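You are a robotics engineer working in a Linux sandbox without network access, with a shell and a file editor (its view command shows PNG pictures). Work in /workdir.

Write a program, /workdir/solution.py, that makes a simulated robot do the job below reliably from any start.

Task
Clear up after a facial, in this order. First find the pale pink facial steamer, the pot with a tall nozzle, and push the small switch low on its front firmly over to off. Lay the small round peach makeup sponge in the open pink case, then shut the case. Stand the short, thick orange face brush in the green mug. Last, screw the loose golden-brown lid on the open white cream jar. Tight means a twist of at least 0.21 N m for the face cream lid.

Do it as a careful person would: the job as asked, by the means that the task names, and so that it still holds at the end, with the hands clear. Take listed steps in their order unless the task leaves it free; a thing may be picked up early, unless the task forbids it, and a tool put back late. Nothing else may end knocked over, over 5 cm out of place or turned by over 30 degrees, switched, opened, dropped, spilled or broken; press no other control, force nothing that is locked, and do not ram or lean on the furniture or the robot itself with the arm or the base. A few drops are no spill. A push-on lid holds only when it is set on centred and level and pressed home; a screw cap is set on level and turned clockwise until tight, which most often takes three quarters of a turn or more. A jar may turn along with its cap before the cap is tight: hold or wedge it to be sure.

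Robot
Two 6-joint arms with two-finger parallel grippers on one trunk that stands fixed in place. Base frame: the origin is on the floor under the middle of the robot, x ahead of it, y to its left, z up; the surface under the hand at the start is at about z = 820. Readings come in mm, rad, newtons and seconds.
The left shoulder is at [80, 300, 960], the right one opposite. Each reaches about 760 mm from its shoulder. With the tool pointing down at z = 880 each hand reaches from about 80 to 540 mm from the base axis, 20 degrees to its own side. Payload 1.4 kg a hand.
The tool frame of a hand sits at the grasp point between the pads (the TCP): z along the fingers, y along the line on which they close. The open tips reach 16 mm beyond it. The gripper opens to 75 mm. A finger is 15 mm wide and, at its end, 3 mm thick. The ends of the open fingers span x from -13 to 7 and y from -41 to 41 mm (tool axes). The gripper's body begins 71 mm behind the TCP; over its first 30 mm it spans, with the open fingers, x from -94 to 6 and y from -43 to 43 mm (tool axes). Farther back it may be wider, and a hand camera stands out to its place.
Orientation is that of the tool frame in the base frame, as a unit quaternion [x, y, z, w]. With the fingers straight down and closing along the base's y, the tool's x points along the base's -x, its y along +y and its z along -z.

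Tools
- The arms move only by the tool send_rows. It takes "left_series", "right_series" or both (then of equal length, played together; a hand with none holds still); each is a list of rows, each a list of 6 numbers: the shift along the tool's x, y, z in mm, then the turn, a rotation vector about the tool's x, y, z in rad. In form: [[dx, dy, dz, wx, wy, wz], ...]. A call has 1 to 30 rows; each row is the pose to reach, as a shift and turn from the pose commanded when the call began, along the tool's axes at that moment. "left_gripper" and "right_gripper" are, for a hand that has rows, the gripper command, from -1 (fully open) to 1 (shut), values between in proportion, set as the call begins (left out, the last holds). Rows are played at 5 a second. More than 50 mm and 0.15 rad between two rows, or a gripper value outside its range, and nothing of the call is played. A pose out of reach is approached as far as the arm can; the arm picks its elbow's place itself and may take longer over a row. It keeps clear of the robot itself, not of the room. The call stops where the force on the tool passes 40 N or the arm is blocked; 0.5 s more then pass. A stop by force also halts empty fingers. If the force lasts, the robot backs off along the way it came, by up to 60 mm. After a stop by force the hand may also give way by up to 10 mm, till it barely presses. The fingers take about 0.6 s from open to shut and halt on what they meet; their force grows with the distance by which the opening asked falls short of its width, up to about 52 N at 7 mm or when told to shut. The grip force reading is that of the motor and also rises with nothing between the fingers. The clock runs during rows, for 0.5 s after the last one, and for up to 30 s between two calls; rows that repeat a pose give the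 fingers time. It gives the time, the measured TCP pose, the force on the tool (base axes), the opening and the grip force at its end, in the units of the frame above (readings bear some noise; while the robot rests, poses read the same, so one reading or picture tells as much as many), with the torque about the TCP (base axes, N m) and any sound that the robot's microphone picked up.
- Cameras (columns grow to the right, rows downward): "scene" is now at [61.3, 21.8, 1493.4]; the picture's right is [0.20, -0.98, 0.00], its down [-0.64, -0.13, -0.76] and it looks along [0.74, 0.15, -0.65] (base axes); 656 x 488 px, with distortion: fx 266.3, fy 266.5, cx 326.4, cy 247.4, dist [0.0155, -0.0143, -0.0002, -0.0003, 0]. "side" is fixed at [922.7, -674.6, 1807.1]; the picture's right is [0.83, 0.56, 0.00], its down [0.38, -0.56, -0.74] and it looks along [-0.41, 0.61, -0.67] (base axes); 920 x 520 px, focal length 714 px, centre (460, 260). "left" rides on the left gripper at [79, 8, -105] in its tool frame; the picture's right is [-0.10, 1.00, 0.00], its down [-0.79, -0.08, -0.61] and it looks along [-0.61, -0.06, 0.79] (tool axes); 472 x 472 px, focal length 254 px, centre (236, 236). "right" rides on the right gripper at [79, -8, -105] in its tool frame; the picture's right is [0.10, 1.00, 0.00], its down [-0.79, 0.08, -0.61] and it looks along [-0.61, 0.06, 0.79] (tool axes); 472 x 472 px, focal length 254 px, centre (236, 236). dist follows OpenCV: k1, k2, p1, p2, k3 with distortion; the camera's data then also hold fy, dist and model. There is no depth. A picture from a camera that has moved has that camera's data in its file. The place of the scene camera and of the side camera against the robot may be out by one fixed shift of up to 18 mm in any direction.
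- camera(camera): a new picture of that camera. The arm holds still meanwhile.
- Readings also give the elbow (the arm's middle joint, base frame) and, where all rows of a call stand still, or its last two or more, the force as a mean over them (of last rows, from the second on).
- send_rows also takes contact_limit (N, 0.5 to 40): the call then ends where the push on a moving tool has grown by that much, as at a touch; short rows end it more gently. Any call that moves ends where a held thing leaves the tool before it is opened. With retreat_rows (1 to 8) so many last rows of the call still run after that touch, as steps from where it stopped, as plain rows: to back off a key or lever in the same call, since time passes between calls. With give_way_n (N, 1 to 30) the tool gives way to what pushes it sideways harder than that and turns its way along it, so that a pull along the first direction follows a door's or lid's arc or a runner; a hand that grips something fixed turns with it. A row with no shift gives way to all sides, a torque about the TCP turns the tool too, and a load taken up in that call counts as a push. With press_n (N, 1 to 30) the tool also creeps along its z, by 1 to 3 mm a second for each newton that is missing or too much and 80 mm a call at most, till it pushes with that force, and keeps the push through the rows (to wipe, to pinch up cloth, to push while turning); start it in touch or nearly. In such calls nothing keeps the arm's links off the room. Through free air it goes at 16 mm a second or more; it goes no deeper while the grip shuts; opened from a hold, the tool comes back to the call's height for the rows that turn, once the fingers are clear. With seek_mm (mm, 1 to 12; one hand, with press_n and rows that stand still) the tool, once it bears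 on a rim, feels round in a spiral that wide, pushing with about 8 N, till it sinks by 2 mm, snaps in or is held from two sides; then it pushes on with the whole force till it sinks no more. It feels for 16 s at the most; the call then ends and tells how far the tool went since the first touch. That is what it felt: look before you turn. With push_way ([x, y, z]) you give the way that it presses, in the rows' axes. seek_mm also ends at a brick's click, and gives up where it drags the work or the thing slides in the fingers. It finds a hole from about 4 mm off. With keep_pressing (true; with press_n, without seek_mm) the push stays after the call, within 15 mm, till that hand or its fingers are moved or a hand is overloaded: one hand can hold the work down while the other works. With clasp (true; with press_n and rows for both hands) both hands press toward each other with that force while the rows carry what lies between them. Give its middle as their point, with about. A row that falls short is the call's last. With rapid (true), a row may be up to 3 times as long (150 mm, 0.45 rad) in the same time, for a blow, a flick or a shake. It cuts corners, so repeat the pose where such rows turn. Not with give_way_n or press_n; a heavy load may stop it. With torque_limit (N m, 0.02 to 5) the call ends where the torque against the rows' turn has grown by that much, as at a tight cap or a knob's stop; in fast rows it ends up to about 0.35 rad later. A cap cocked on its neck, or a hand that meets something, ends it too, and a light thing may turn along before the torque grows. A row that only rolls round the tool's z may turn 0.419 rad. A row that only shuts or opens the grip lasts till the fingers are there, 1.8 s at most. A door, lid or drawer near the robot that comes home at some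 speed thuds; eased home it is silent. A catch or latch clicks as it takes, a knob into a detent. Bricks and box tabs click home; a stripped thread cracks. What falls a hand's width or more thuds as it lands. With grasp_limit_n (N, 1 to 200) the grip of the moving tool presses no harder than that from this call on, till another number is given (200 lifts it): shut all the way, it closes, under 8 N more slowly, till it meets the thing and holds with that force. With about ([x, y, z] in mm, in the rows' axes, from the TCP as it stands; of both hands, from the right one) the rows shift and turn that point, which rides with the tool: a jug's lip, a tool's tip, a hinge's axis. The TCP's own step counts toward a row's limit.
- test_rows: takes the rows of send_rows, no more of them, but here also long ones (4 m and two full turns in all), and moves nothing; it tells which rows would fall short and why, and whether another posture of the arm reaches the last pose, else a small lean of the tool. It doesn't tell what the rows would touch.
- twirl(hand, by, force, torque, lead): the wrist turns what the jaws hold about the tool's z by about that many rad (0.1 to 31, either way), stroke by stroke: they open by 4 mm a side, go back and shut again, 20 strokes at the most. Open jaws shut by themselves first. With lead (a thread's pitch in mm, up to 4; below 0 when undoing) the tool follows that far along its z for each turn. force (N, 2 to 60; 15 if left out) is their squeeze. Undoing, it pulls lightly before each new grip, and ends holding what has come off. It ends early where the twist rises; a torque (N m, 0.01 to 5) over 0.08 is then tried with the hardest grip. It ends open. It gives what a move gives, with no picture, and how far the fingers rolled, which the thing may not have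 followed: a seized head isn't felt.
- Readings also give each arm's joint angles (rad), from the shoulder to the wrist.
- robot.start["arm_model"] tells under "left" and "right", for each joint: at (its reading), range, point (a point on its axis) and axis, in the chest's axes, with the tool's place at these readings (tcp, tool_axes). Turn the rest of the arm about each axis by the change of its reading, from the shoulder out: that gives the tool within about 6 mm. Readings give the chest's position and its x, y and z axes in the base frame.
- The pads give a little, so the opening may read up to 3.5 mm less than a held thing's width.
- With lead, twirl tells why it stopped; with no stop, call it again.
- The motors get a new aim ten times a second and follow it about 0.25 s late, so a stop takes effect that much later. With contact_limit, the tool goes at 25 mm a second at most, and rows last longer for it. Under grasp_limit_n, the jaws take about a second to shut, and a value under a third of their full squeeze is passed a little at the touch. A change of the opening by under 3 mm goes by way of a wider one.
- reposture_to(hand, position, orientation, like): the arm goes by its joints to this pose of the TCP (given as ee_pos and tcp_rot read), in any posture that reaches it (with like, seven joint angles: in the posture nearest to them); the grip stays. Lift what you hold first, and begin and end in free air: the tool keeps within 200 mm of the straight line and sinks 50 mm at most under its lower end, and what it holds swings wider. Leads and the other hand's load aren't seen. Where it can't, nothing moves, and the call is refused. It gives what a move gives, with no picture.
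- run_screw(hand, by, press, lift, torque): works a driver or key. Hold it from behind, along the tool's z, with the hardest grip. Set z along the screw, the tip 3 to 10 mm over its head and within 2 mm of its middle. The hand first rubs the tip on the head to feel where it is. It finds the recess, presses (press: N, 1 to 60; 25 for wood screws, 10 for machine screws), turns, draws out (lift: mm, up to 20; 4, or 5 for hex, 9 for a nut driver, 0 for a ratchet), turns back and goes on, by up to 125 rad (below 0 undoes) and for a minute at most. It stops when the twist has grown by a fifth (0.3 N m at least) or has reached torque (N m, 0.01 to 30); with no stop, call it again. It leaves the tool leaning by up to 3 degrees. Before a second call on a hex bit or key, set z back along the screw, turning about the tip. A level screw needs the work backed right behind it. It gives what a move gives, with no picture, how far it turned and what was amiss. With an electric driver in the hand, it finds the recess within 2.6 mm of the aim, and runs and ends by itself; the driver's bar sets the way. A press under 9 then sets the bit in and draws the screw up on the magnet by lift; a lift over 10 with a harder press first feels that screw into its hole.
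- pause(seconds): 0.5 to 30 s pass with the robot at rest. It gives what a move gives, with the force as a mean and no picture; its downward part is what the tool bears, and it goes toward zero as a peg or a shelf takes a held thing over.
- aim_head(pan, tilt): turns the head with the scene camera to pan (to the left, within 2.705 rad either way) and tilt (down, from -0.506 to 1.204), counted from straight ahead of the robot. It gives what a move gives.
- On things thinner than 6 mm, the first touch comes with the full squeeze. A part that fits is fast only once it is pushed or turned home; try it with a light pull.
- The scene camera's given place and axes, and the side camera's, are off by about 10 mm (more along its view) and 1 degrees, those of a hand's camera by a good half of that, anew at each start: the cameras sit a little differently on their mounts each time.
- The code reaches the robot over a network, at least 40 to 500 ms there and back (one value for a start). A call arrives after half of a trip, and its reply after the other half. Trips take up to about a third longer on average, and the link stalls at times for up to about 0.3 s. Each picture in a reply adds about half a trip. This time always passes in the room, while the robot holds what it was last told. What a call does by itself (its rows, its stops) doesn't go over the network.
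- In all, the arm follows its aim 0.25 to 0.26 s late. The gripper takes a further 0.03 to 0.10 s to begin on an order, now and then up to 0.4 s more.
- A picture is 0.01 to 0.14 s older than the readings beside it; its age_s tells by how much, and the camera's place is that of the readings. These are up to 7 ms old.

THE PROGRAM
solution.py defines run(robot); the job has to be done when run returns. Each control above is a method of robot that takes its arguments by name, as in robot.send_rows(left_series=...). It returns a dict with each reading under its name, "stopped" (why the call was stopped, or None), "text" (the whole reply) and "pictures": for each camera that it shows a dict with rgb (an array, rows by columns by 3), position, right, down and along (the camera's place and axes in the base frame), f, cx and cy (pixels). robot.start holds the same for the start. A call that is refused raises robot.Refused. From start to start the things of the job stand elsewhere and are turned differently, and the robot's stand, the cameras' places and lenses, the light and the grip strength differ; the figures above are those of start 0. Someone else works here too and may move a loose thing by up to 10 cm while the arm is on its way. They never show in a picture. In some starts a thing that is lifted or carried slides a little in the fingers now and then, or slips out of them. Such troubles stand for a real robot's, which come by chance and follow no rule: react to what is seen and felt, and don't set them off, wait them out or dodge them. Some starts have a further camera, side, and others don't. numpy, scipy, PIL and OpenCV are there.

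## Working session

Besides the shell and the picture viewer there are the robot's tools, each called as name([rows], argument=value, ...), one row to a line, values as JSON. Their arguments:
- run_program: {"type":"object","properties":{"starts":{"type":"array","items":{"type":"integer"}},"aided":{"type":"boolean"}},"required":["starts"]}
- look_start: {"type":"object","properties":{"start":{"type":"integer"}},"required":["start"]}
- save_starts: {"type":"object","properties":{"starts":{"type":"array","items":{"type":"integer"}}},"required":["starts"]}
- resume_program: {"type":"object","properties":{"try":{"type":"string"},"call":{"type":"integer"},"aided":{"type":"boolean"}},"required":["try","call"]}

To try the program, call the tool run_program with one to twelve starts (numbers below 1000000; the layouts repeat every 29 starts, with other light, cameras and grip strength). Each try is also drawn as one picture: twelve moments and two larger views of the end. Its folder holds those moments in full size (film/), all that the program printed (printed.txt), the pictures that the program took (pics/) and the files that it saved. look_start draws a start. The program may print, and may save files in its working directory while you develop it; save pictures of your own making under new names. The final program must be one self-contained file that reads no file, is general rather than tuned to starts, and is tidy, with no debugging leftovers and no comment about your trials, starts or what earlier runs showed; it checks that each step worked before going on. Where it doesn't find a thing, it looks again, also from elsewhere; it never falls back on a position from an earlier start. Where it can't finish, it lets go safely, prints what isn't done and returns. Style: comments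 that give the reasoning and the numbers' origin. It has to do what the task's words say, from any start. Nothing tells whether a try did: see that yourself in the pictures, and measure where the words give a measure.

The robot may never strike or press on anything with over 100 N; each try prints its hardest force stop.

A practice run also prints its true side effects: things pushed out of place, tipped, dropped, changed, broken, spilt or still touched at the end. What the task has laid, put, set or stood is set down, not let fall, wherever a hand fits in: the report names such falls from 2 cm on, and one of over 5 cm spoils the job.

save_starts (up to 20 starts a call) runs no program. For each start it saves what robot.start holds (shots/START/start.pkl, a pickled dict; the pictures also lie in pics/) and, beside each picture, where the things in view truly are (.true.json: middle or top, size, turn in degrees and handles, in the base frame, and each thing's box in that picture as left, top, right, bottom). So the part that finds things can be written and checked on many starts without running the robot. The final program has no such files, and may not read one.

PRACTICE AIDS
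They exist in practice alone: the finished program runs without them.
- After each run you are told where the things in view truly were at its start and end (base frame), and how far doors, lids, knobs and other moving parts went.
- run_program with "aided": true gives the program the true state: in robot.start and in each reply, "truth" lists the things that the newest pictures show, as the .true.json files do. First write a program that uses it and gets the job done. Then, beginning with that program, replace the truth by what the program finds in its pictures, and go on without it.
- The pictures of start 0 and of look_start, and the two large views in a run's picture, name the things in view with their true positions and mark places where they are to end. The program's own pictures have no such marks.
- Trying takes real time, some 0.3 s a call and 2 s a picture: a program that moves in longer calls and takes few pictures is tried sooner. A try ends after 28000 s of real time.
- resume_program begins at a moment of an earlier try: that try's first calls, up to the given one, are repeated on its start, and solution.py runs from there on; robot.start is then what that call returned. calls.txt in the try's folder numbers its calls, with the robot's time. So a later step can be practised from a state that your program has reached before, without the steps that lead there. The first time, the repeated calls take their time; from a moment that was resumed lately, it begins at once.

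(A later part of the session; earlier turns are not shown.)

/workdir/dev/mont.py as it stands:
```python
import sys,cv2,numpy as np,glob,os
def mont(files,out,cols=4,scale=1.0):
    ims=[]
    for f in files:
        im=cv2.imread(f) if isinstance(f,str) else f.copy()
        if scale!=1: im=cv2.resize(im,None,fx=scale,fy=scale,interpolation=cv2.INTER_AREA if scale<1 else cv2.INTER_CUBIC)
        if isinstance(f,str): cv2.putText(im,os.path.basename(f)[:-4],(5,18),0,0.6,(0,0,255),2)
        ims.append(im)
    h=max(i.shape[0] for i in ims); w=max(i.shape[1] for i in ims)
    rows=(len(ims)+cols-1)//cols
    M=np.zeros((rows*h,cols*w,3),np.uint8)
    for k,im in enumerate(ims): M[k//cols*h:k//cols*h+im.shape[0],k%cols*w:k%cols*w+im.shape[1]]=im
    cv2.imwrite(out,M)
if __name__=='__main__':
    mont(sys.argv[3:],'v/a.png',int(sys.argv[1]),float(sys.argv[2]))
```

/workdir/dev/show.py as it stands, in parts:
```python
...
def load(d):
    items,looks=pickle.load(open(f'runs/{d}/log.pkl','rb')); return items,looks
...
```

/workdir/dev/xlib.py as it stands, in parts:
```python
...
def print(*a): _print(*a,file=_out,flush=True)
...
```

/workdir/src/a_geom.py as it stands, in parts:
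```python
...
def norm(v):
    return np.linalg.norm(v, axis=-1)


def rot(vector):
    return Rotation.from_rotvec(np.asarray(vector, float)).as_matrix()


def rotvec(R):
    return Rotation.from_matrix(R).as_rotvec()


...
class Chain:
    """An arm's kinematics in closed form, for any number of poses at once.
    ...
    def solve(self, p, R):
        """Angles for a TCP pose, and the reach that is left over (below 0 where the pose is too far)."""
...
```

```bash
cd /workdir && cat src/i_hands.py src/j_steps.py
```

```text
# ------------------------------------------------------------------------------------- approaching and carrying

class Lost(Trouble):
    """A thing is not where it was thought to be, in the hand or on the counter."""


def aimed(bench, plan, name):
    """A plan's contact point, kept with its thing as the pictures correct that thing's place."""
    return plan.p + middle(name, bench[name]) - plan.spot


def approach(bench, name, planner, width=None, stops=(1.0, 0.45)):
    """Bring a hand up to a thing by stages, looking at each, and plan anew if the thing has been moved."""
    for _ in range(6):
        plan = planner()
        if plan.cost == np.inf:
            raise Trouble(f"no way to get a hand at the {name}")
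        arm, turn = plan.arm, bench[name][5]
        bench.travel(arm, plan.p + plan.out, plan.R, width)
        for stage, share in enumerate(stops):
            if stage:
                arm.settle(aimed(bench, plan, name) + share * plan.out, plan.R, 2.0)
            before, seen = middle(name, bench[name]), bench.look(arm, name)
            if arm.held and arm.width < HOLDS[arm.held.name][4][0]:
                raise Lost(arm.held.name)
            if name not in seen:
                raise Lost(name)
            now = middle(name, bench[name])
            if norm(now - before) > (6 if stage else 15) or (name == "case" and abs(bench[name][5] - turn) > 6 * DEG):
                break
        else:
            return plan
        arm.line(plan.p + plan.out, plan.R)
        bench.look(arm, name)  # someone may still have been pushing it
    raise Trouble(f"the {name} does not keep still")


# For each thing that is carried: the height on it at which it is gripped, the point of the pads (tool x, y, z)
# that is put there, the jaws' opening on the way in, their squeeze, and the openings that mean a hold.
HOLDS = {
    "sponge": (15.0, [0, 0, 7], 72, 3, (12, 56)),
    "brush": (98.0, [-4, 0, 2], 50, 25, (10, 33)),
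    "lid": (7.0, [-1, 0, 11.5], OPEN, 35, (53, 63)),
}


def plan_pick(bench, name, leans, follow_up):
    """The best grip on a thing, by either hand, counting what `follow_up` says it costs to put it down."""
    height, pad, width = HOLDS[name][:3]
    pose = bench[name]
    R, lean, _ = orientations(leans)
    if abs(pose[4]) > 1:  # a lying brush is taken across its length
        square = abs(R[:, :, 1] @ attitude(pose)[:, 2]) < 0.1
        R, lean, pad = R[square], lean[square], [0, 0, 9]
    p = place([0, 0, height], pose) - R @ pad
    out = 60 * unit(UP * 0.5 - R[:, :, 2])
    # Grips that hold the thing alike differ only in how easy they are to reach.
    alike = np.round(R[:, :, 0] @ attitude(pose)[:, 2] * 4) * (abs(pose[4]) > 1) + 100 * lean
    plans = [plan_contact(arm, p[k], R[k], out[k], np.zeros(k.sum()), width, bench.obstacles(name), middle(name, pose),
                          least=5, ample=20, floor=TABLE - 18)
             for arm in bench.arms for k in (alike == kind for kind in np.unique(alike))]
    cost = np.array([plan.cost + 0.3 * (plan.arm in bench.parked) for plan in plans])
    total, k = cheapest(cost, lambda ks: [follow_up(plans[k].arm, Grip(name, pose, (plans[k].p, plans[k].R))).cost
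                                          for k in ks], batch=1)
    plans[k].cost = total
    return plans[k]


def pick(bench, name, planner):
    _, _, width, squeeze, (least, most) = HOLDS[name]
    plan = approach(bench, name, planner, width)
    arm = plan.arm
    arm.settle(aimed(bench, plan, name) + 0.15 * plan.out, plan.R, 1.5)
    arm.settle(aimed(bench, plan, name), plan.R)
    pose = bench[name]
    arm.jaws(0, grasp_limit_n=squeeze)
    frame = arm.pose()
    pose[:3] -= frame[1][:, 1] * ((place([0, 0, HOLDS[name][0]], pose) - frame[0]) @ frame[1][:, 1])  # jaws centre it
    arm.held = Grip(name, pose, frame)
    bench.known.remove(name)
    arm.shift(0.4 * plan.out + 5 * UP, step=8)
    if not least < arm.width < most:
        raise Lost(name)
    bench.look(arm)
    return arm


def uprights(grip, R, allowed):
    """Of some tool axes, those that hold a thing within an angle of upright or nearly; the latter are righted."""
    axis = R @ grip.axis()
    tilt = np.arccos(np.clip(axis[:, 2], -1, 1))
    excess = np.maximum(tilt - allowed, 0)
    keep = excess < 6 * DEG
    return (rot(unit(np.cross(axis, UP)) * excess[:, None]) @ R)[keep], (tilt - excess)[keep]
# --------------------------------------------------------------------------------------------------- the steps

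def switch_off(bench):
    def planner():
        # The shut fingertips make a blade; rolled level it fits the rocker's lower half, the camera off to the side.
        azimuth, lean, roll = (a * DEG for a in grid(np.arange(-45, 46, 7.5), np.arange(36, 62, 3),
                                                     np.r_[-114:-60:8, 66:115:8]))
        pose = bench["switch"]
        R = about_z(pose[5]) @ tool_axes(azimuth, lean, roll)
        inward = heading(pose[5])
        out = 55 * unit(0.3 * UP - inward - R[:, :, 2])
        cost = 3 * (1 - R[:, :, 2] @ inward) + 2 * abs(R[:, 2, 0])
        p = place([-5, 0, 10.5], pose) - R @ TIP
        return min((plan_contact(arm, p, R, out, cost, 0, bench.obstacles("switch"), middle("switch", pose), 6, 18)
                    for arm in bench.arms), key=lambda plan: plan.cost)

    plan = approach(bench, "switch", planner, 0)
    arm, inward = plan.arm, heading(bench["switch"][5])
    arm.settle(aimed(bench, plan, "switch") - 9 * inward + 2 * UP, plan.R, 1.5)
    bench.look(arm, "switch")
    arm.settle(aimed(bench, plan, "switch") - 7 * inward, plan.R)
    for depth in (4, 8, 12):
        reply = arm.line(aimed(bench, plan, "switch") + depth * inward, plan.R, 4)
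        note(reply.get("heard"), arm.pose()[0] - aimed(bench, plan, "switch"), arm.force)
        if reply.get("heard"): break
    arm.line(aimed(bench, plan, "switch") - 20 * inward + 5 * UP, plan.R)
    arm.line(aimed(bench, plan, "switch") + plan.out, plan.R)
    bench.belief.fade("switch", 1, [0, 0, 0, 0, 0, 0, 0.2])
    bench.look(arm, "switch")


def plan_sponge_drop(bench, arm, grip):
    pose = bench["case"]
    R, tilt = uprights(grip, orientations(np.arange(-30, 61, 6), np.arange(-30, 31, 10))[0], 35 * DEG)
    k, fall = grid(np.arange(len(R)), [1.0, 9, 17, 28])
    R, tilt = R[k], tilt[k]
    height = 3 + fall + np.hypot(SPONGE_R * np.sin(tilt), SPONGE_H / 2 * np.cos(tilt))
    p = pose[:3] + np.outer(height, UP) - R @ grip.point(SPONGE_H / 2)
    cost = (tilt / (25 * DEG)) ** 2 + (fall / 14) ** 2
    return plan_contact(arm, p, R, np.outer(48 - fall, UP), cost, 58, bench.obstacles("sponge"),
                        middle("case", pose), 2, 8)


def stow_sponge(bench):
    arm = pick(bench, "sponge", lambda: plan_pick(bench, "sponge", np.arange(0, 56, 5),
                                                  lambda arm, grip: plan_sponge_drop(bench, arm, grip)))
    plan = approach(bench, "case", lambda: plan_sponge_drop(bench, arm, arm.held), stops=(1.0, 0.9))
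    arm.settle(aimed(bench, plan, "case") + 0.5 * plan.out, plan.R, 1.5)
    arm.settle(aimed(bench, plan, "case"), plan.R, 1.5)
    arm.view()
    arm.jaws(59)
    arm.held = None
    arm.view()
    arm.shift(plan.out, step=8)
    bench.look(arm, "case")


def plan_shut(bench):
    pose = bench["case"]
    angles = np.append(np.arange(pose[6], 4 * DEG, -8 * DEG), 0)
    spots = np.array([place(swung([0, -20, 40.5], angle), pose) for angle in angles])
    normals = np.array([attitude(pose) @ rot([-angle, 0, 0])[:, 2] for angle in angles])
    R = orientations(np.arange(-20, 56, 7.5), (-30, -15, 0, 15, 30), 15)[0]
    others, best = bench.obstacles("case"), Plan()

    def touching(arm, R, step):
        """Where the tool is when it touches the lid at one of the angles, and how far its tip then stands off."""
        lid, off = solids("case", np.append(pose[:6], angles[step]))[1:], np.zeros(len(R))
        for _ in range(3):
            p = spots[step] + np.outer(off, normals[step]) - R @ TIP
            off -= np.minimum(clearance(arm, p, R, 0, lid), 0) * 1.3
        return spots[step] + np.outer(off, normals[step]) - R @ TIP, off

    for arm in bench.arms:
        ends = [spots[0] + 15 * normals[0] + 35 * UP, spots[0] + 15 * normals[0], spots[len(spots) // 2], spots[-1]]
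        able = R[np.all([arm.reaches(end - R @ TIP, R) for end in ends], 0)]
        if not len(able):
            continue
        p, off = touching(arm, able, 0)
        last = touching(arm, able, -1)[0]
        cost = off / 6 + (1 + able[:, 2, 2]) + 0.3 * (arm in bench.parked) + 0.5 * strain(arm, last, able)
        cost += cramped(clearance(arm, last, able, 0, others), 8, 25)
        plan = plan_contact(arm, p + 13 * normals[0], able, np.tile(35 * UP, (len(able), 1)), cost, 0,
                            bench.obstacles(), middle("case", pose), 5, 10)
        if plan.cost < best.cost:
            best, plan.arc = plan, [touching(arm, plan.R[None], step)[0][0] - plan.p for step in range(len(angles))]
    return best


def shut_case(bench):
    plan = approach(bench, "case", lambda: plan_shut(bench), 0, stops=(1.0, 1.0))
    arm, start = plan.arm, aimed(bench, plan, "case")
    arm.settle(start, plan.R, 2.0)
    for part in np.array_split(np.array(plan.arc), 3):
        reply = arm.play([(start + offset, plan.R) for offset in part])
        note(reply.get("heard"), arm.force)
        arm.view()
    for depth in (5, 10, 15):
        reply = arm.line(start + plan.arc[-1] - depth * UP, plan.R, 4)
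        note(reply.get("heard"), arm.pose()[0] - start - plan.arc[-1], arm.force)
        arm.view()
    arm.line(start + plan.arc[-1] + 45 * UP, plan.R)
    arm.line(start + plan.arc[-1] + 45 * UP, plan.R)
    bench.belief.put("case", np.append(bench["case"][:6], 0), ON_COUNTER)
    bench.look(arm, "case")


def plan_brush_drop(bench, arm, grip):
    R, tilt = uprights(grip, orientations(np.arange(-60, 76, 5))[0], 8 * DEG)
    p = bench["mug"][:3] + 5 * UP - R @ grip.point(0) - 55 * R @ grip.axis() * [1, 1, 0]
    return plan_contact(arm, p, R, np.tile(112 * UP, (len(R), 1)), (tilt / (6 * DEG)) ** 2, 36,
                        bench.obstacles("brush"), middle("mug", bench["mug"]), 3, 12)


def stand_brush(bench):
    arm = pick(bench, "brush", lambda: plan_pick(bench, "brush", np.arange(0, 51, 5),
                                                 lambda arm, grip: plan_brush_drop(bench, arm, grip)))
    plan = approach(bench, "mug", lambda: plan_brush_drop(bench, arm, arm.held), stops=(1.0, 0.97))
    arm.settle(aimed(bench, plan, "mug") + 0.2 * plan.out, plan.R, 3)
    arm.settle(aimed(bench, plan, "mug"), plan.R, 1.5)
    arm.view()
    arm.jaws(36)
    arm.held = None
    arm.shift(55 * unit(UP - plan.R[:, 2]), step=8)
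    bench.look(arm, "mug")


def plan_lid_seat(bench, arm, grip):
    R = uprights(grip, orientations(np.arange(-10, 46, 5))[0], 0)[0]
    seat = bench["jar"][:3] + JAR_H * UP
    p = seat - R @ grip.point(0)
    turned = about_z(-60 * DEG) @ R
    cost = np.where(arm.reaches(seat - turned @ grip.point(0), turned), strain(arm, seat - turned @ grip.point(0), turned), np.inf)
    # The way in starts so far up and out that the camera sees the whole jar past the lid's near edge.
    outward, camera = unit(-R[:, :, 0] * [1, 1, 0]), R @ (arm.mount[0] - grip.point(0))
    slope = (norm(camera[:, :2]) - LID_R) / np.maximum(camera[:, 2], 1)
    out = 55 * UP + np.maximum(LID_R + NECK_R + 10 - 55 * slope, 0)[:, None] * outward
    return plan_contact(arm, p, R, out, cost + 2 * (1 + R[:, 2, 2]), 70,
                        bench.obstacles("lid", "jar"), middle("jar", bench["jar"]), 5, 20)


def screw_lid(bench):
    arm = pick(bench, "lid", lambda: plan_pick(bench, "lid", np.arange(0, 41, 5),
                                               lambda arm, grip: plan_lid_seat(bench, arm, grip)))
    plan = approach(bench, "jar", lambda: plan_lid_seat(bench, arm, arm.held), stops=(1.0, 1.0))
    experiment(bench, arm, plan)


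def prepare(bench):
    for arm in bench.arms:
        arm.view(bench.robot.start)
        p, R = arm.pose()
        arm.line(p + [-30, 0, 120], tool_axes(0.0, 10 * DEG), 30)
    bench.robot.aim_head(pan=0.3, tilt=0.9)
    bench.overview(lost=("steamer", "sponge", "case", "brush", "mug", "lid", "jar"))
    bench.belief.put("switch", np.append(bench["steamer"][:5], [0, 9 * DEG]), [20, 20, 0.4, 0.004, 0.004, 0.1, 0.05])
    bench.known.add("switch")
```

```bash
cd /workdir && cat dev/wrap.py dev/e1.py dev/lib.py dev/show.py
```

```text
# ==== development wrapper
import pickle, time as _time, traceback
np.set_printoptions(suppress=True, precision=1, linewidth=220)
_out = open('out.txt', 'w')
def note(*a): print(*[str(x).replace('\n', ' | ') for x in a], file=_out, flush=True)
class _Log:
    def __init__(s, robot):
        s.r = robot; s.items = [('start', {}, robot.start)]; s.start = robot.start; s.Refused = robot.Refused; s.n = 0
    def __getattr__(s, name):
        f = getattr(s.r, name)
        def g(**k):
            out = f(**k); s.n += 1; s.items.append((name, k, out))
            extra = {a: b for a, b in out.items() if 'sound' in a or 'heard' in a}
            if out.get('stopped') or extra: note(f'#{s.n}', name, 'STOPPED', out.get('stopped'), extra)
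            return out
        return g
_looks = []
_absorb, _learn, _find, _look = Belief.absorb, Bench.learn, find, Bench.look
_found = []
def find(view, name, *a, **k):
    s = _find(view, name, *a, **k)
    if s: s.sup0 = s.support
    _found.append((name, s, view.eye)); return s
def _learn2(self, view, camera, eye_of, wanted, lost):
    before = {n: self[n] for n in self.known}
    seen = _learn(self, view, camera, eye_of, wanted, lost)
    _looks.append(dict(n=self.robot.n, camera=camera, eye=view.eye, blind=np.packbits(view.blind), found=[(n, s and s.pose, s and (s.overlap, s.sup0), e, s and s.pixels[s.weight > .3]) for n, s, e in _found], belief={n: self[n] for n in self.known}))
    txt = ' '.join(f"{n}:{s.overlap:.2f}/{s.sup0:.2f}" + (f"/{norm(self[n][:3] - before[n][:3]):.1f}" if n in before else '') if s else f"{n}:-" for n, s, e in _found); _found.clear()
    note(f'#{self.robot.n} look', camera, wanted if camera != 'scene' else '', txt)
    for a in self.arms:
        if a.held and a.side == camera: note('    held', a.held.point(HOLDS[a.held.name][0]), np.degrees(np.arcsin(a.held.axis()[:2])), 'w', a.width)
    return seen
Bench.learn = _learn2
def _absorb2(self, *a):
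    m = _absorb(self, *a)
    if m: note('    MOVED', m)
    return m
Belief.absorb = _absorb2
_travel = Bench.travel
def _travel2(self, arm, p, R, width=None):
    note(f'#{self.robot.n} travel', arm.side, p, 'q', np.degrees(arm.chain.solve(p, R)[0]).round(), 'lean', round(math.degrees(math.acos(-R[2, 2])))); return _travel(self, arm, p, R, width)
Bench.travel = _travel2
_settle = Arm.settle
def _settle2(self, p, R, *a, **k):
    n = self.robot.n; r = _settle(self, p, R, *a, **k); q, A = self.pose()
    note(f'#{self.robot.n} settle {self.robot.n - n}x', p, 'err', q - p, np.degrees(rotvec(A @ R.T)), 'F', self.force); return r
Arm.settle = _settle2
def truth_of(robot, *names):
    for nm, k, r in robot.items[::-1]:
        if 'truth' in r:
            T = {t['name']: t for t in r['truth'] if 'centre' in t}
            return [(T[k]['centre'], T[k].get('yaw'), T[k].get('tilt')) if k in T else None for k in names]
def _wrap(main):
    def run(robot):
        robot = _Log(robot)
        try: main(robot)
        except Exception: note(traceback.format_exc()[-900:]); print(traceback.format_exc()[-200:])
        finally:
            note('cpu', _time.process_time())
            pickle.dump((robot.items, _looks), open('log.pkl', 'wb'))
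    return run
def experiment(bench, arm, plan):
    grip = arm.held; foot = grip.point(0)
    level = uprights(grip, plan.R[None], 0)[0][0]; outward = unit(-level[:, 0] * [1, 1, 0])
    def at(R, back, height): return bench["jar"][:3] + (JAR_H + height) * UP - back * outward - R @ foot, R
    def tell(r, tag):
        p, R = arm.pose(); T = truth_of(bench.robot, 'face cream lid', 'face cream jar')
        note(tag, p + R @ foot - bench['jar'][:3], 'F', np.array(r.get('left_mean force', arm.force)), 'Tz', arm.torque[2], 'e6', np.degrees(arm.aim - arm.q)[5].round(1), r['stopped'] or '', r['heard'], T, T and all(T) and round((T[0][1] - T[1][1]) % 360))
    arm.line(*at(level, 0, 20))
    for off in (3, 2.2, 1.5, .7, 0):
        tell(arm.settle(*at(level, off, 4)), f'hover {off}')
        tell(arm.line(*at(level, off, -7), step=3), 'down')
        p, R = arm.pose()
        if (p + R @ foot)[2] < TABLE + 42: break
        arm.line(*at(level, off, 8))
    p, R = arm.pose()
    tell(arm.play([(p, R)] * 3, push=-8 * UP, at=foot), 'press')
    tell(arm.play([(p, R)] * 3, push=-1 * UP, at=foot), 'ease')
    centre = arm.pose()[0] + arm.pose()[1] @ foot
    def turned(a): R = about_z(-a * DEG) @ level; return centre - R @ foot, R
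    start = 0; after = 0
    for stroke, Ns in enumerate(((12, 24, 36), (36, 24, 12), (36,) * 4, (36,) * 4, (36,) * 4, (36,) * 4)):
        last = 0; marks = np.linspace(start, 50, len(Ns) + 1)
        for a, b, N in zip(marks, marks[1:], Ns):
            if N != last: arm.play([turned(a)] * 4, push=np.outer(np.linspace(last, N, 4), -UP), at=foot)
            tell(arm.play([turned(c) for c in np.linspace(a, b, 7)], push=-N * UP, at=foot), f'turn {N}'); last = N
            after += arm.torque[2] > .27
        tell(arm.play([turned(50)] * 4, push=np.outer([.7, .4, .1, 0], -N * UP), at=foot), 'unload')
        if after >= 4: break
        p, R = arm.pose(); centre[:2] = (p + R @ foot)[:2]; centre[2] -= .6
        arm.jaws(72); start = -20
        arm.play([turned(a) for a in np.linspace(50, start, 14)]); arm.settle(*turned(start))
        arm.jaws(0, grasp_limit_n=200)
        if arm.width < 55: break
    arm.jaws(75); arm.held = None; arm.shift(60 * UP); bench.look(arm)

def main(robot):
    bench = Bench(robot)
    prepare(bench)
    for step in (stand_brush, screw_lid):
        note('=====', step.__name__)
        try: step(bench)
        except Trouble: note(traceback.format_exc()[-300:])
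run = _wrap(main)
import pickle,sys,glob,json,time,os
sys.path.insert(0,'/workdir/dev'); sys.path.insert(0,'/workdir')
from mont import mont
for _f in sorted(glob.glob('/workdir/src/[a-y]_*.py')): exec(compile(open(_f).read(),_f,'exec'))
np.set_printoptions(suppress=True,precision=2,linewidth=200)
def poses_of(T):
    """true poses from a list of truth entries"""
    D={}
    for t in T: D[t['name']+('_top' if 'top' in t else '')]=t
    P={}
    for k,n in(('makeup sponge','sponge'),('silicone face brush','brush'),('face cream lid','lid'),('face cream jar','jar')):
        if k in D: P[n]=standing(*D[k]['centre'][:2])
    if 'tooth mug' in D: t=D['tooth mug']; P['mug']=standing(*(np.array(t['centre'])-17.5*heading(t['yaw']*DEG))[:2],t['yaw']*DEG)
    if 'mint mug_top' in D: P['mug']=standing(*D['mint mug_top']['top'][:2],D['mint mug_top']['yaw']*DEG)
    if 'travel soap case lid' in D:
        t=D['travel soap case lid']; ax=np.array(t['axis']); yaw=math.atan2(-ax[1],-ax[0])
        c=np.array(t['pivot'])-34*heading(yaw+math.pi/2); P['case']=standing(c[0],c[1],yaw,t['now']*DEG)
    for k in('travel soap case','travel soap case_top'):
        if k in D and 'case' in P: t=D[k]; P['case'][:2]=t.get('centre',t.get('top'))[:2]
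    if 'steamer switch' in D:
        t=D['steamer switch']; P['switch']=standing(*t['pivot'][:2],0,t['now']*DEG); P['steamer']=P['switch'].copy()
    return P
def start_truth(i):
    T=[]
    for j in (i%29,i%29+29):
        for f in glob.glob(f'/workdir/shots/{j}/pics/*.true.json'): T+=json.load(open(f))['things']
    P=poses_of(T); P.setdefault('mug',standing(450,520)); P.setdefault('lid',standing(P['sponge'][0]-140,P['sponge'][1]+60))
    return P
def draw(view,items,scale=2,box=None):
    im=cv2.resize(view.rgb[...,::-1].astype(np.uint8),None,fx=scale,fy=scale,interpolation=cv2.INTER_CUBIC)
    for s in items:
        if s is None: continue
        for h in hulls(view,s.name,s.pose): cv2.polylines(im,[(((h+.5)*scale-.5)*16).astype(np.int32)],True,(255,0,0),1,cv2.LINE_AA,4)
        if hasattr(s,'pixels') and scale>2:
            for p,w in zip(s.pixels,s.weight):
                if w>.3: cv2.circle(im,tuple((((p+.5)*scale-.5)*16).astype(int).tolist()),16,(0,0,255),-1,cv2.LINE_AA,4)
    if box is not None: im=im[max(0,int(box[1]*scale)):int(box[3]*scale),max(0,int(box[0]*scale)):int(box[2]*scale)]
    return im
def crop(view,s,out=380,pad=10):
    r=np.vstack(hulls(view,s.name,s.pose)); c=(r.min(0)+r.max(0))/2; h=(r.max(0)-r.min(0)).max()/2+pad; k=out/(2*h)
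    M=np.float32([[k,0,out/2-k*c[0]],[0,k,out/2-k*c[1]]])
    im=cv2.warpAffine(view.rgb[...,::-1].astype(np.uint8),M,(out,out),flags=cv2.INTER_CUBIC)
    f=lambda p:((np.asarray(p)-c)*k+out/2)*16
    for hh in hulls(view,s.name,s.pose): cv2.polylines(im,[f(hh).astype(np.int32)],True,(255,0,0),1,cv2.LINE_AA,4)
    if hasattr(s,'pixels'):
        for p,w in zip(s.pixels,s.weight):
            if w>.3: cv2.circle(im,tuple(f(p).astype(int).tolist()),20,(0,0,255),-1,cv2.LINE_AA,4)
    return im
class Fake:
    def __init__(s,name,pose): s.name=name; s.pose=pose
from lib import *
def load(d):
    items,looks=pickle.load(open(f'runs/{d}/log.pkl','rb')); return items,looks
def view_of(items,lk):
    r=items[lk['n']][2]; v=View(r['pictures'][lk['camera']]); v.eye=lk['eye']
    v.blind=np.unpackbits(lk['blind']).reshape(v.rgb.shape[:2]) if lk['blind'].size*8==v.blind.size else v.blind
    v.balance(); return v
if __name__=='__main__':
    items,looks=load(sys.argv[1]); ims=[]
    for lk in looks:
        if str(lk['n']) in sys.argv[3:] or len(sys.argv)==3:
            v=view_of(items,lk); n=sys.argv[2]
            if n=='all': im=draw(v,[Fake(k,p) for k,p in lk['belief'].items() if ((np.vstack(shape(k,p))-v.eye[0])@v.eye[1][:,2]).min()>10],1)
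            else:
                if n not in lk['belief'] or not v.shows(v.project(middle(n,lk['belief'][n])),v.blind*0): continue
                s=Fake(n,lk['belief'][n])
                for f in lk['found']:
                    if f[0]==n and f[1] is not None: s.pixels=f[4]; s.weight=np.ones(len(f[4]))
                im=crop(v,s,380,14)
            cv2.putText(im,str(lk['n']),(5,18),0,.6,(0,0,255),2); ims.append(im)
    mont(ims,'v/a.png',4)
```

```bash
cd /workdir && ls runs | tail -8; ls runs/015* | head -30; for f in runs/015*/out.txt; do echo $f; done
```

```text
010_start0
011_start0
011_start4
012_start0
013_start0
014_start0
015_start15
015_start2
runs/015_start15:
calls.txt
film
film.png
log.pkl
out.txt
pics
printed.txt
solution.py

runs/015_start2:
calls.txt
film
film.png
log.pkl
out.txt
pics
printed.txt
solution.py
runs/015_start15/out.txt
runs/015_start2/out.txt
```

```bash
cd /workdir && sed -n '/screw_lid/,$p' runs/015_start15/out.txt | cut -c1-260 | head -70; cat runs/015_start15/printed.txt | tail -20 | cut -c1-400
```

```text
===== screw_lid
#39 travel left [449.  152.5 890.9] q [-21.  76. 100. -59.   1.   1.] lean 35
    MOVED ['jar']
#41 look left ('lid',) case:0.98/0.80/16.5 jar:0.66/0.66/23.1 lid:0.98/1.00/13.6 sponge:0.95/0.97/14.8
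#42 settle 1x [447.4 152.  860.3] err [-0.5 -0.3 -0.7] [-0.1 -0.3  0.1] F [-0.2  0.   2.6]
#43 look left ('lid',) jar:- lid:0.98/1.00/0.4 sponge:0.95/0.99/0.8
#48 settle 5x [453.6 149.8 843.7] err [-1.  0. -1.] [0.  0.3 0. ] F [ 0.7  0.2 -0.6]
#49 settle 1x [457.  148.6 835.4] err [-0.1 -0.1  1. ] [-0.2 -0.   0.1] F [-3.4  1.   1.9]
    MOVED ['jar']
#52 look left () lid:0.98/0.99 jar:0.63/0.63/10.3 sponge:0.97/1.00/0.3
    held [ 0.8  0.2 11.7] [-34.5   0.4] w 58.0
#52 travel left [584.3 233.6 938.7] q [-11.  50.  50. -30.  17.  26.] lean 35
    MOVED ['jar']
#54 look left ('jar',) lid:0.98/0.94 jar:0.65/0.65/18.3 switch:0.81/0.74/2.1
    held [ 1.1  0.3 11.2] [-34.8   0.3] w 58.0
    MOVED ['jar']
#56 look left ('jar',) lid:0.98/0.96 jar:0.93/0.93/3.2 switch:0.82/0.75/0.5
    held [ 1.   0.3 11.4] [-35.    0.4] w 58.0
#56 travel left [602.2 226.1 938.4] q [-11.  45.  41. -27.  17.  26.] lean 35
#58 look left ('jar',) lid:0.98/0.93 jar:0.92/0.92/0.3 switch:0.85/0.74/0.2
    held [ 1.   0.3 11.4] [-35.    0.4] w 58.0
#59 settle 1x [602.4 226.2 938.4] err [0.4 0.7 0.8] [0.1 0.  0.3] F [ 5.1 -0.9  0.4]
#60 look left ('jar',) lid:0.98/0.93 jar:0.94/0.94/0.1 switch:0.85/0.72/0.2
    held [ 1.1  0.3 11.3] [-35.    0.3] w 58.0
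#67 settle 6x [599.5 225.3 887.3] err [-0.2  0.1  0.5] [-0.1 -0.2 -0. ] F [-1.3  0.1 -0.8]
hover 3 [-3.  -1.  50.7] F [-0.8  0.4 -0.7] Tz -0.05 e6 -0.1   [([613.0, 220.0, 878.0], -51.0, 1), ([613.0, 222.0, 843.0], 106.0, 0)] 203
down [-1.1 -1.2 45.9] F [ 0.1 -0.3  2.7] Tz -0.01 e6 -0.1   [([614.0, 220.0, 874.0], -51.0, 2), ([613.0, 222.0, 843.0], 106.0, 0)] 203
#72 settle 3x [600.3 225.5 887.3] err [-0.  -0.   0.2] [-0.2  0.1 -0. ] F [ 2.3 -0.2  1. ]
hover 2.2 [-2.1 -0.8 50.4] F [ 2.4 -0.6 -0.2] Tz -0.02 e6 -0.1   [([613.0, 219.0, 877.0], -51.0, 1), ([613.0, 222.0, 843.0], 106.0, 0)] 203
down [-1.7 -0.9 44.5] F [-1.1  0.1  4.3] Tz -0.01 e6 -0.1   [([614.0, 220.0, 873.0], -50.0, 1), ([614.0, 222.0, 843.0], 106.0, 0)] 204
#75 settle 1x [600.9 225.8 887.3] err [ 0.8 -0.3  0.3] [ 0.  -0.3 -0.1] F [ 2.7 -0.9  0.6]
hover 1.5 [-0.5 -0.8 50.6] F [ 2.4 -0.9  0.7] Tz 0.03 e6 -0.1   [([615.0, 219.0, 878.0], -51.0, 1), ([614.0, 222.0, 843.0], 106.0, 0)] 203
down [ 0.2 -1.2 44.6] F [ 4.4 -1.3  5.6] Tz -0.01 e6 0.2   [([615.0, 219.0, 873.0], -51.0, 0), ([614.0, 222.0, 843.0], 106.0, 0)] 203
#83 settle 6x [601.7 226.  887.3] err [ 0.8 -0.8  0.3] [-0.  -0.4  0.1] F [ 4.2 -0.7  0. ]
hover 0.7 [ 0.2 -1.1 50.6] F [ 7.2 -1.8  0.7] Tz -0.04 e6 0.0   [([615.0, 219.0, 877.0], -51.0, 1), ([614.0, 222.0, 843.0], 106.0, 0)] 203
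down [ 2.5 -0.3 45. ] F [ 5.2 -1.6  5. ] Tz 0.03 e6 -0.2   [([618.0, 219.0, 873.0], -51.0, 0), ([614.0, 222.0, 843.0], 106.0, 0)] 203
#88 settle 3x [602.3 226.3 887.3] err [ 0.1 -0.2 -0.1] [0.  0.3 0. ] F [-2.5  0.6 -0.1]
hover 0 [-0.  -0.2 50. ] F [-3.9  0.4  0.7] Tz -0.03 e6 0.2   [([615.0, 219.0, 878.0], -51.0, 1), ([612.0, 222.0, 843.0], 108.0, 0)] 201
down [ 2.8  0.2 44.7] F [ 4.1 -1.6  6.4] Tz 0.03 e6 0.1   [([618.0, 219.0, 873.0], -51.0, 1), ([614.0, 222.0, 843.0], 108.0, 0)] 201
press [-1.7  0.7 42.8] F [ 3.  -0.9  7.5] Tz -0.05 e6 0.3   [([615.0, 220.0, 872.0], -51.0, 1), ([614.0, 222.0, 843.0], 108.0, 0)] 201
ease [-1.3  1.4 45.1] F [-5.5  0.8 -0.8] Tz 0.02 e6 0.2   [([614.0, 221.0, 873.0], -51.0, 1), ([614.0, 222.0, 843.0], 108.0, 0)] 201
turn 12 [-10.2   3.8  34.5] F [ 5.4 -1.1  9.5] Tz 0.14 e6 -1.1   [([608.0, 222.0, 866.0], -67.0, 0), ([608.0, 222.0, 843.0], 109.0, 0)] 184
#95 send_rows STOPPED stopped in row 6 (left hand): the arm was blocked; the commanded pose is now the measured one {}
#96 send_rows STOPPED stopped in row 13 (left hand): the arm was blocked; the commanded pose is now the measured one {}
turn 24 [-0.3  2.7 37.2] F [ 3.8 -1.1 22.1] Tz -0.02 e6 0.0 stopped in row 13 (left hand): the arm was blocked; the commanded pose is now the measured one  [([615.0, 221.0, 866.0], -84.0, 1), ([616.0, 221.0, 843.0], 109.0, 1)] 167
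#97 send_rows STOPPED stopped in row 10 (left hand): the arm was blocked; the commanded pose is now the measured one {}
#98 send_rows STOPPED stopped in row 9 (left hand): the arm was blocked; the commanded pose is now the measured one {}
turn 36 [ 8.   4.6 36.3] F [-3.7  0.4  4.2] Tz -0.11 e6 0.0 stopped in row 9 (left hand): the arm was blocked; the commanded pose is now the measured one  [([624.0, 224.0, 866.0], -85.0, 2), ([625.0, 224.0, 844.0], 112.0, 2)] 163
unload [-10.4   5.   37.5] F [-5.4 -0.3 -0.2] Tz -0.02 e6 -0.0   [([605.0, 225.0, 867.0], -101.0, 3), ([604.0, 225.0, 845.0], 110.0, 3)] 149
#107 settle 6x [593.  229.7 881.6] err [1.4 0.8 3.3] [-0.1 -0.1  0.1] F [-3.3  0.7 -0.4]
#111 look left () jar:- steamer:0.93/0.69/0.8 switch:0.90/0.78/1.0
cpu 8.652006061
```

```bash
cd /workdir && cat > dev/b1.py <<'E'
from lib import *
import sys
items,looks=pickle.load(open(f'runs/{sys.argv[1]}/log.pkl','rb'))
for n,(nm,k,r) in enumerate(items):
    if r.get('stopped'):
        print(n,nm,{a:(b if 'series' not in a else np.array(b)[[0,-1]].round(2).tolist()+[len(b)]) for a,b in k.items()}); print(r['text'][:900])
E
python3 dev/b1.py 015_start15 | head -70
```

```text
95 send_rows {'left_series': [[2.19, -0.49, 3.11, -0.0, 0.01, -0.0], [79.89, 9.34, 27.23, -0.04, 0.27, 0.02], 6]}
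clock: 162.8
left_ee_pos: [605.5, 222.6, 878.9]
left_tcp_rot: [-0.024, 0.951, -0.006, 0.307]
left_wrist_force: [0.6, 0.9, 0.9]
left_mean force: [2.12, -1.17, 20.45]
left_ft_torque: [-0.04, -0.05, 0.03]
left_width: 57.7
left_finger_force: 29.8
left_joint angles: [0.155, 0.752, 0.0, 1.269, 0.503, 1.665, 0.176]
left_elbow: [258.1, 268.9, 1153.0]
right_ee_pos: [79.8, -551.8, 1031.6]
right_tcp_rot: [0.673, 0.732, -0.072, 0.076]
right_wrist_force: [-0.9, -1.8, 0.6]
right_mean force: [0.32, -0.03, 0.08]
right_ft_torque: [0.02, -0.02, 0.01]
right_width: 75.0
right_finger_force: 0.1
right_joint angles: [-1.491, -0.08, 0.0, 1.681, 1.332, 1.574, -0.002]
right_elbow: [60.1, -298.9, 1223.2]
left joints allow a turn about the tool's z of: [2.269, -1.92]
chest position: [-0.2, -0.0, 960.1]
chest axes: [[1.0, 0.0, 0.0], [0.0, 1.0, 0.0], [0.0, 0.0, 1.0]]
head pan, tilt: [0.298, 0.899]
stops so far: 1
sto
96 send_rows {'left_series': [[32.67, 4.25, 10.31, -0.01, 0.1, 0.01], [161.71, 27.99, 23.53, 0.14, 0.54, 0.24], 13]}
clock: 166.7
left_ee_pos: [608.6, 224.5, 879.4]
left_tcp_rot: [0.115, 0.941, -0.046, 0.314]
left_wrist_force: [-1.6, 0.3, 4.1]
left_mean force: [3.79, -1.15, 22.15]
left_ft_torque: [-0.06, 0.09, -0.02]
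left_width: 57.7
left_finger_force: 29.6
left_joint angles: [0.117, 0.747, 0.0, 1.286, 0.468, 1.48, -0.096]
left_elbow: [258.0, 276.9, 1154.1]
right_ee_pos: [79.7, -551.8, 1031.6]
right_tcp_rot: [0.673, 0.732, -0.072, 0.076]
right_wrist_force: [0.5, -0.9, 0.4]
right_mean force: [0.02, -0.55, 0.19]
right_ft_torque: [0.01, 0.02, 0.01]
right_width: 75.0
right_finger_force: 0.0
right_joint angles: [-1.491, -0.08, 0.0, 1.681, 1.332, 1.574, -0.002]
right_elbow: [60.1, -298.9, 1223.2]
left joints allow a turn about the tool's z of: [1.92, -2.094]
chest position: [-0.3, -0.0, 960.1]
chest axes: [[1.0, 0.0, 0.0001], [0.0, 1.0, 0.0], [-0.0001, 0.0, 1.0]]
head pan, tilt: [0.298, 0.899]
stops so far: 
97 send_rows {'left_series': [[33.91, -1.67, 9.49, 0.01, 0.11, -0.01], [238.16, -17.29, 1.04, 0.06, 0.81, -0.05], 10]}
clock: 169.3
left_ee_pos: [618.4, 223.1, 879.5]
left_tcp_rot: [0.118, 0.933, -0.047, 0.336]
left_wrist_force: [-6.4, 0.4, 3.4]
left_mean force: [11.77, -2.86, 30.68]
left_ft_torque: [-0.05, -0.12, -0.06]
left_width: 57.7
left_finger_force: 29.9
left_joint angles: [0.117, 0.752, 0.0, 1.299, 0.405, 1.477, -0.099]
left_elbow: [259.0, 276.9, 1152.9]
right_ee_pos: [79.8, -551.7, 1031.6]
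right_tcp_rot: [0.673, 0.732, -0.072, 0.076]
right_wrist_force: [-0.1, -1.4, 0.7]
right_mean force: [0.66, -0.42, 0.57]
right_ft_torque: [0.01, -0.05, -0.01]
right_width: 75.0
right_finger_force: 0.1
right_joint angles: [-1.491, -0.08, 0.0, 1.681, 1.332, 1.574, -0.002]
```

```bash
cd /workdir && cat > dev/b2.py <<'E'
from lib import *
import sys
for run in sys.argv[1:]:
    items,looks=pickle.load(open(f'runs/{run}/log.pkl','rb'))
    st=items[0][2]; ch=Chain(st['arm_model']['left'],np.array(st['chest position']))
    p=np.array(st['left_ee_pos']); R=Rotation.from_quat(st['left_tcp_rot']).as_matrix()
    print(run)
    for n,(nm,k,r) in enumerate(items):
        if nm=='send_rows' and 'left_series' in k:
            row=np.array(k['left_series'][-1]); p,R=p+R@row[:3],R@rot(row[3:])
            pm=np.array(r['left_ee_pos']); Rm=Rotation.from_quat(r['left_tcp_rot']).as_matrix()
            if norm(p-pm)>45: print(n,len(k['left_series']),'gap',round(norm(p-pm)),round(norm(rotvec(R@Rm.T)),2),np.degrees(ch.solve(p,R)[0]-ch.solve(pm,Rm)[0]).round(1),r.get('left_mean force'),(r['stopped'] or '')[:50])
            if r['stopped']: p,R=pm,Rm
E
python3 dev/b2.py 015_start15 015_start2 | head -50
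```

```text
015_start15
91 6 gap 56 0.17 [-0.  -2.6  2.5  4.7 -0.9  0.4] [3.0, -0.87, 7.49] 
93 6 gap 74 0.22 [-0.1 -3.6  3.2  6.  -1.1  0.2] [1.41, -0.44, 10.47] 
94 9 gap 74 0.23 [ 0.3 -3.3  3.1  6.8 -1.3 -1. ] [5.4, -1.15, 9.5] 
95 6 gap 165 0.54 [ 0.2 -8.6  5.8 16.5 -1.5 -0.8] [2.12, -1.17, 20.45] stopped in row 6 (left hand): the arm was blocked;
96 13 gap 168 0.56 [ 0.3 -9.6  4.4 17.9  0.3 -1. ] [3.79, -1.15, 22.15] stopped in row 13 (left hand): the arm was blocked
97 10 gap 247 0.86 [  0.1 -13.3   7.1  29.1   1.5  -0.6] [11.77, -2.86, 30.68] stopped in row 10 (left hand): the arm was blocked
98 15 gap 238 0.88 [  2.1 -16.3   1.7  32.6  -5.4 -15.7] None stopped in row 9 (left hand): the arm was blocked;
015_start2
91 6 gap 55 0.16 [-0.1 -5.2  3.5  0.7  0.2 -0.3] [-0.67, 0.44, 17.99] 
92 9 gap 54 0.17 [-0.3 -4.8  3.4  1.2 -0.2 -0.6] [3.88, -0.17, 18.78] 
93 6 gap 80 0.24 [-0.3 -7.8  4.9  1.3 -0.1 -0.3] [0.7, -1.02, 27.43] 
94 9 gap 79 0.24 [-0.  -7.2  5.3  1.3 -1.3 -0.4] [1.41, 0.41, 26.96] 
100 6 gap 89 0.28 [ 0.1 -8.6  5.2  2.   2.1  0.1] [2.13, -0.63, 29.68] 
101 9 gap 85 0.26 [-0.  -7.9  5.6  1.3  1.  -1. ] [0.82, -0.61, 28.69] 
102 6 gap 62 0.19 [ 0.  -5.9  3.8  0.9  0.8 -0.7] [0.0, 0.32, 20.14] 
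103 9 gap 58 0.17 [ 0.  -5.3  4.   0.6 -0.  -1. ] [0.25, 0.88, 20.39] 
115 6 gap 91 0.28 [ 0.2 -8.4  5.9  1.6  2.1 -0.4] [-1.61, 0.57, 30.57] 
116 9 gap 88 0.27 [ 0.  -8.1  5.8  1.5  1.4 -1.2] [1.57, -0.36, 30.58] 
117 9 gap 86 0.26 [-0.  -7.8  6.1  1.   0.8 -0.9] [-0.33, 0.56, 29.77] 
118 9 gap 86 0.27 [-0.2 -8.   5.6  1.7  0.1 -1.1] [2.9, 0.27, 30.78] 
119 9 gap 85 0.26 [-0.4 -7.7  6.   1.2 -0.4 -1.7] [-1.83, 0.16, 29.2] 
130 6 gap 89 0.28 [ 0.1 -8.3  5.6  1.8  2.2 -0.2] [2.39, -1.15, 30.71] 
131 9 gap 85 0.27 [-0.1 -7.7  5.8  1.2  1.2 -2.6] [2.51, -0.63, 30.48] 
132 9 gap 84 0.26 [-0.3 -7.8  5.6  1.3  0.5 -2.3] [1.14, -0.05, 29.01] 
133 9 gap 84 0.26 [-0.3 -7.7  5.7  1.5 -0.2 -2.2] [2.0, -0.28, 29.9] 
134 9 gap 83 0.26 [-0.3 -7.8  5.6  1.6 -0.7 -2.1] [1.38, -0.31, 30.06] 
```

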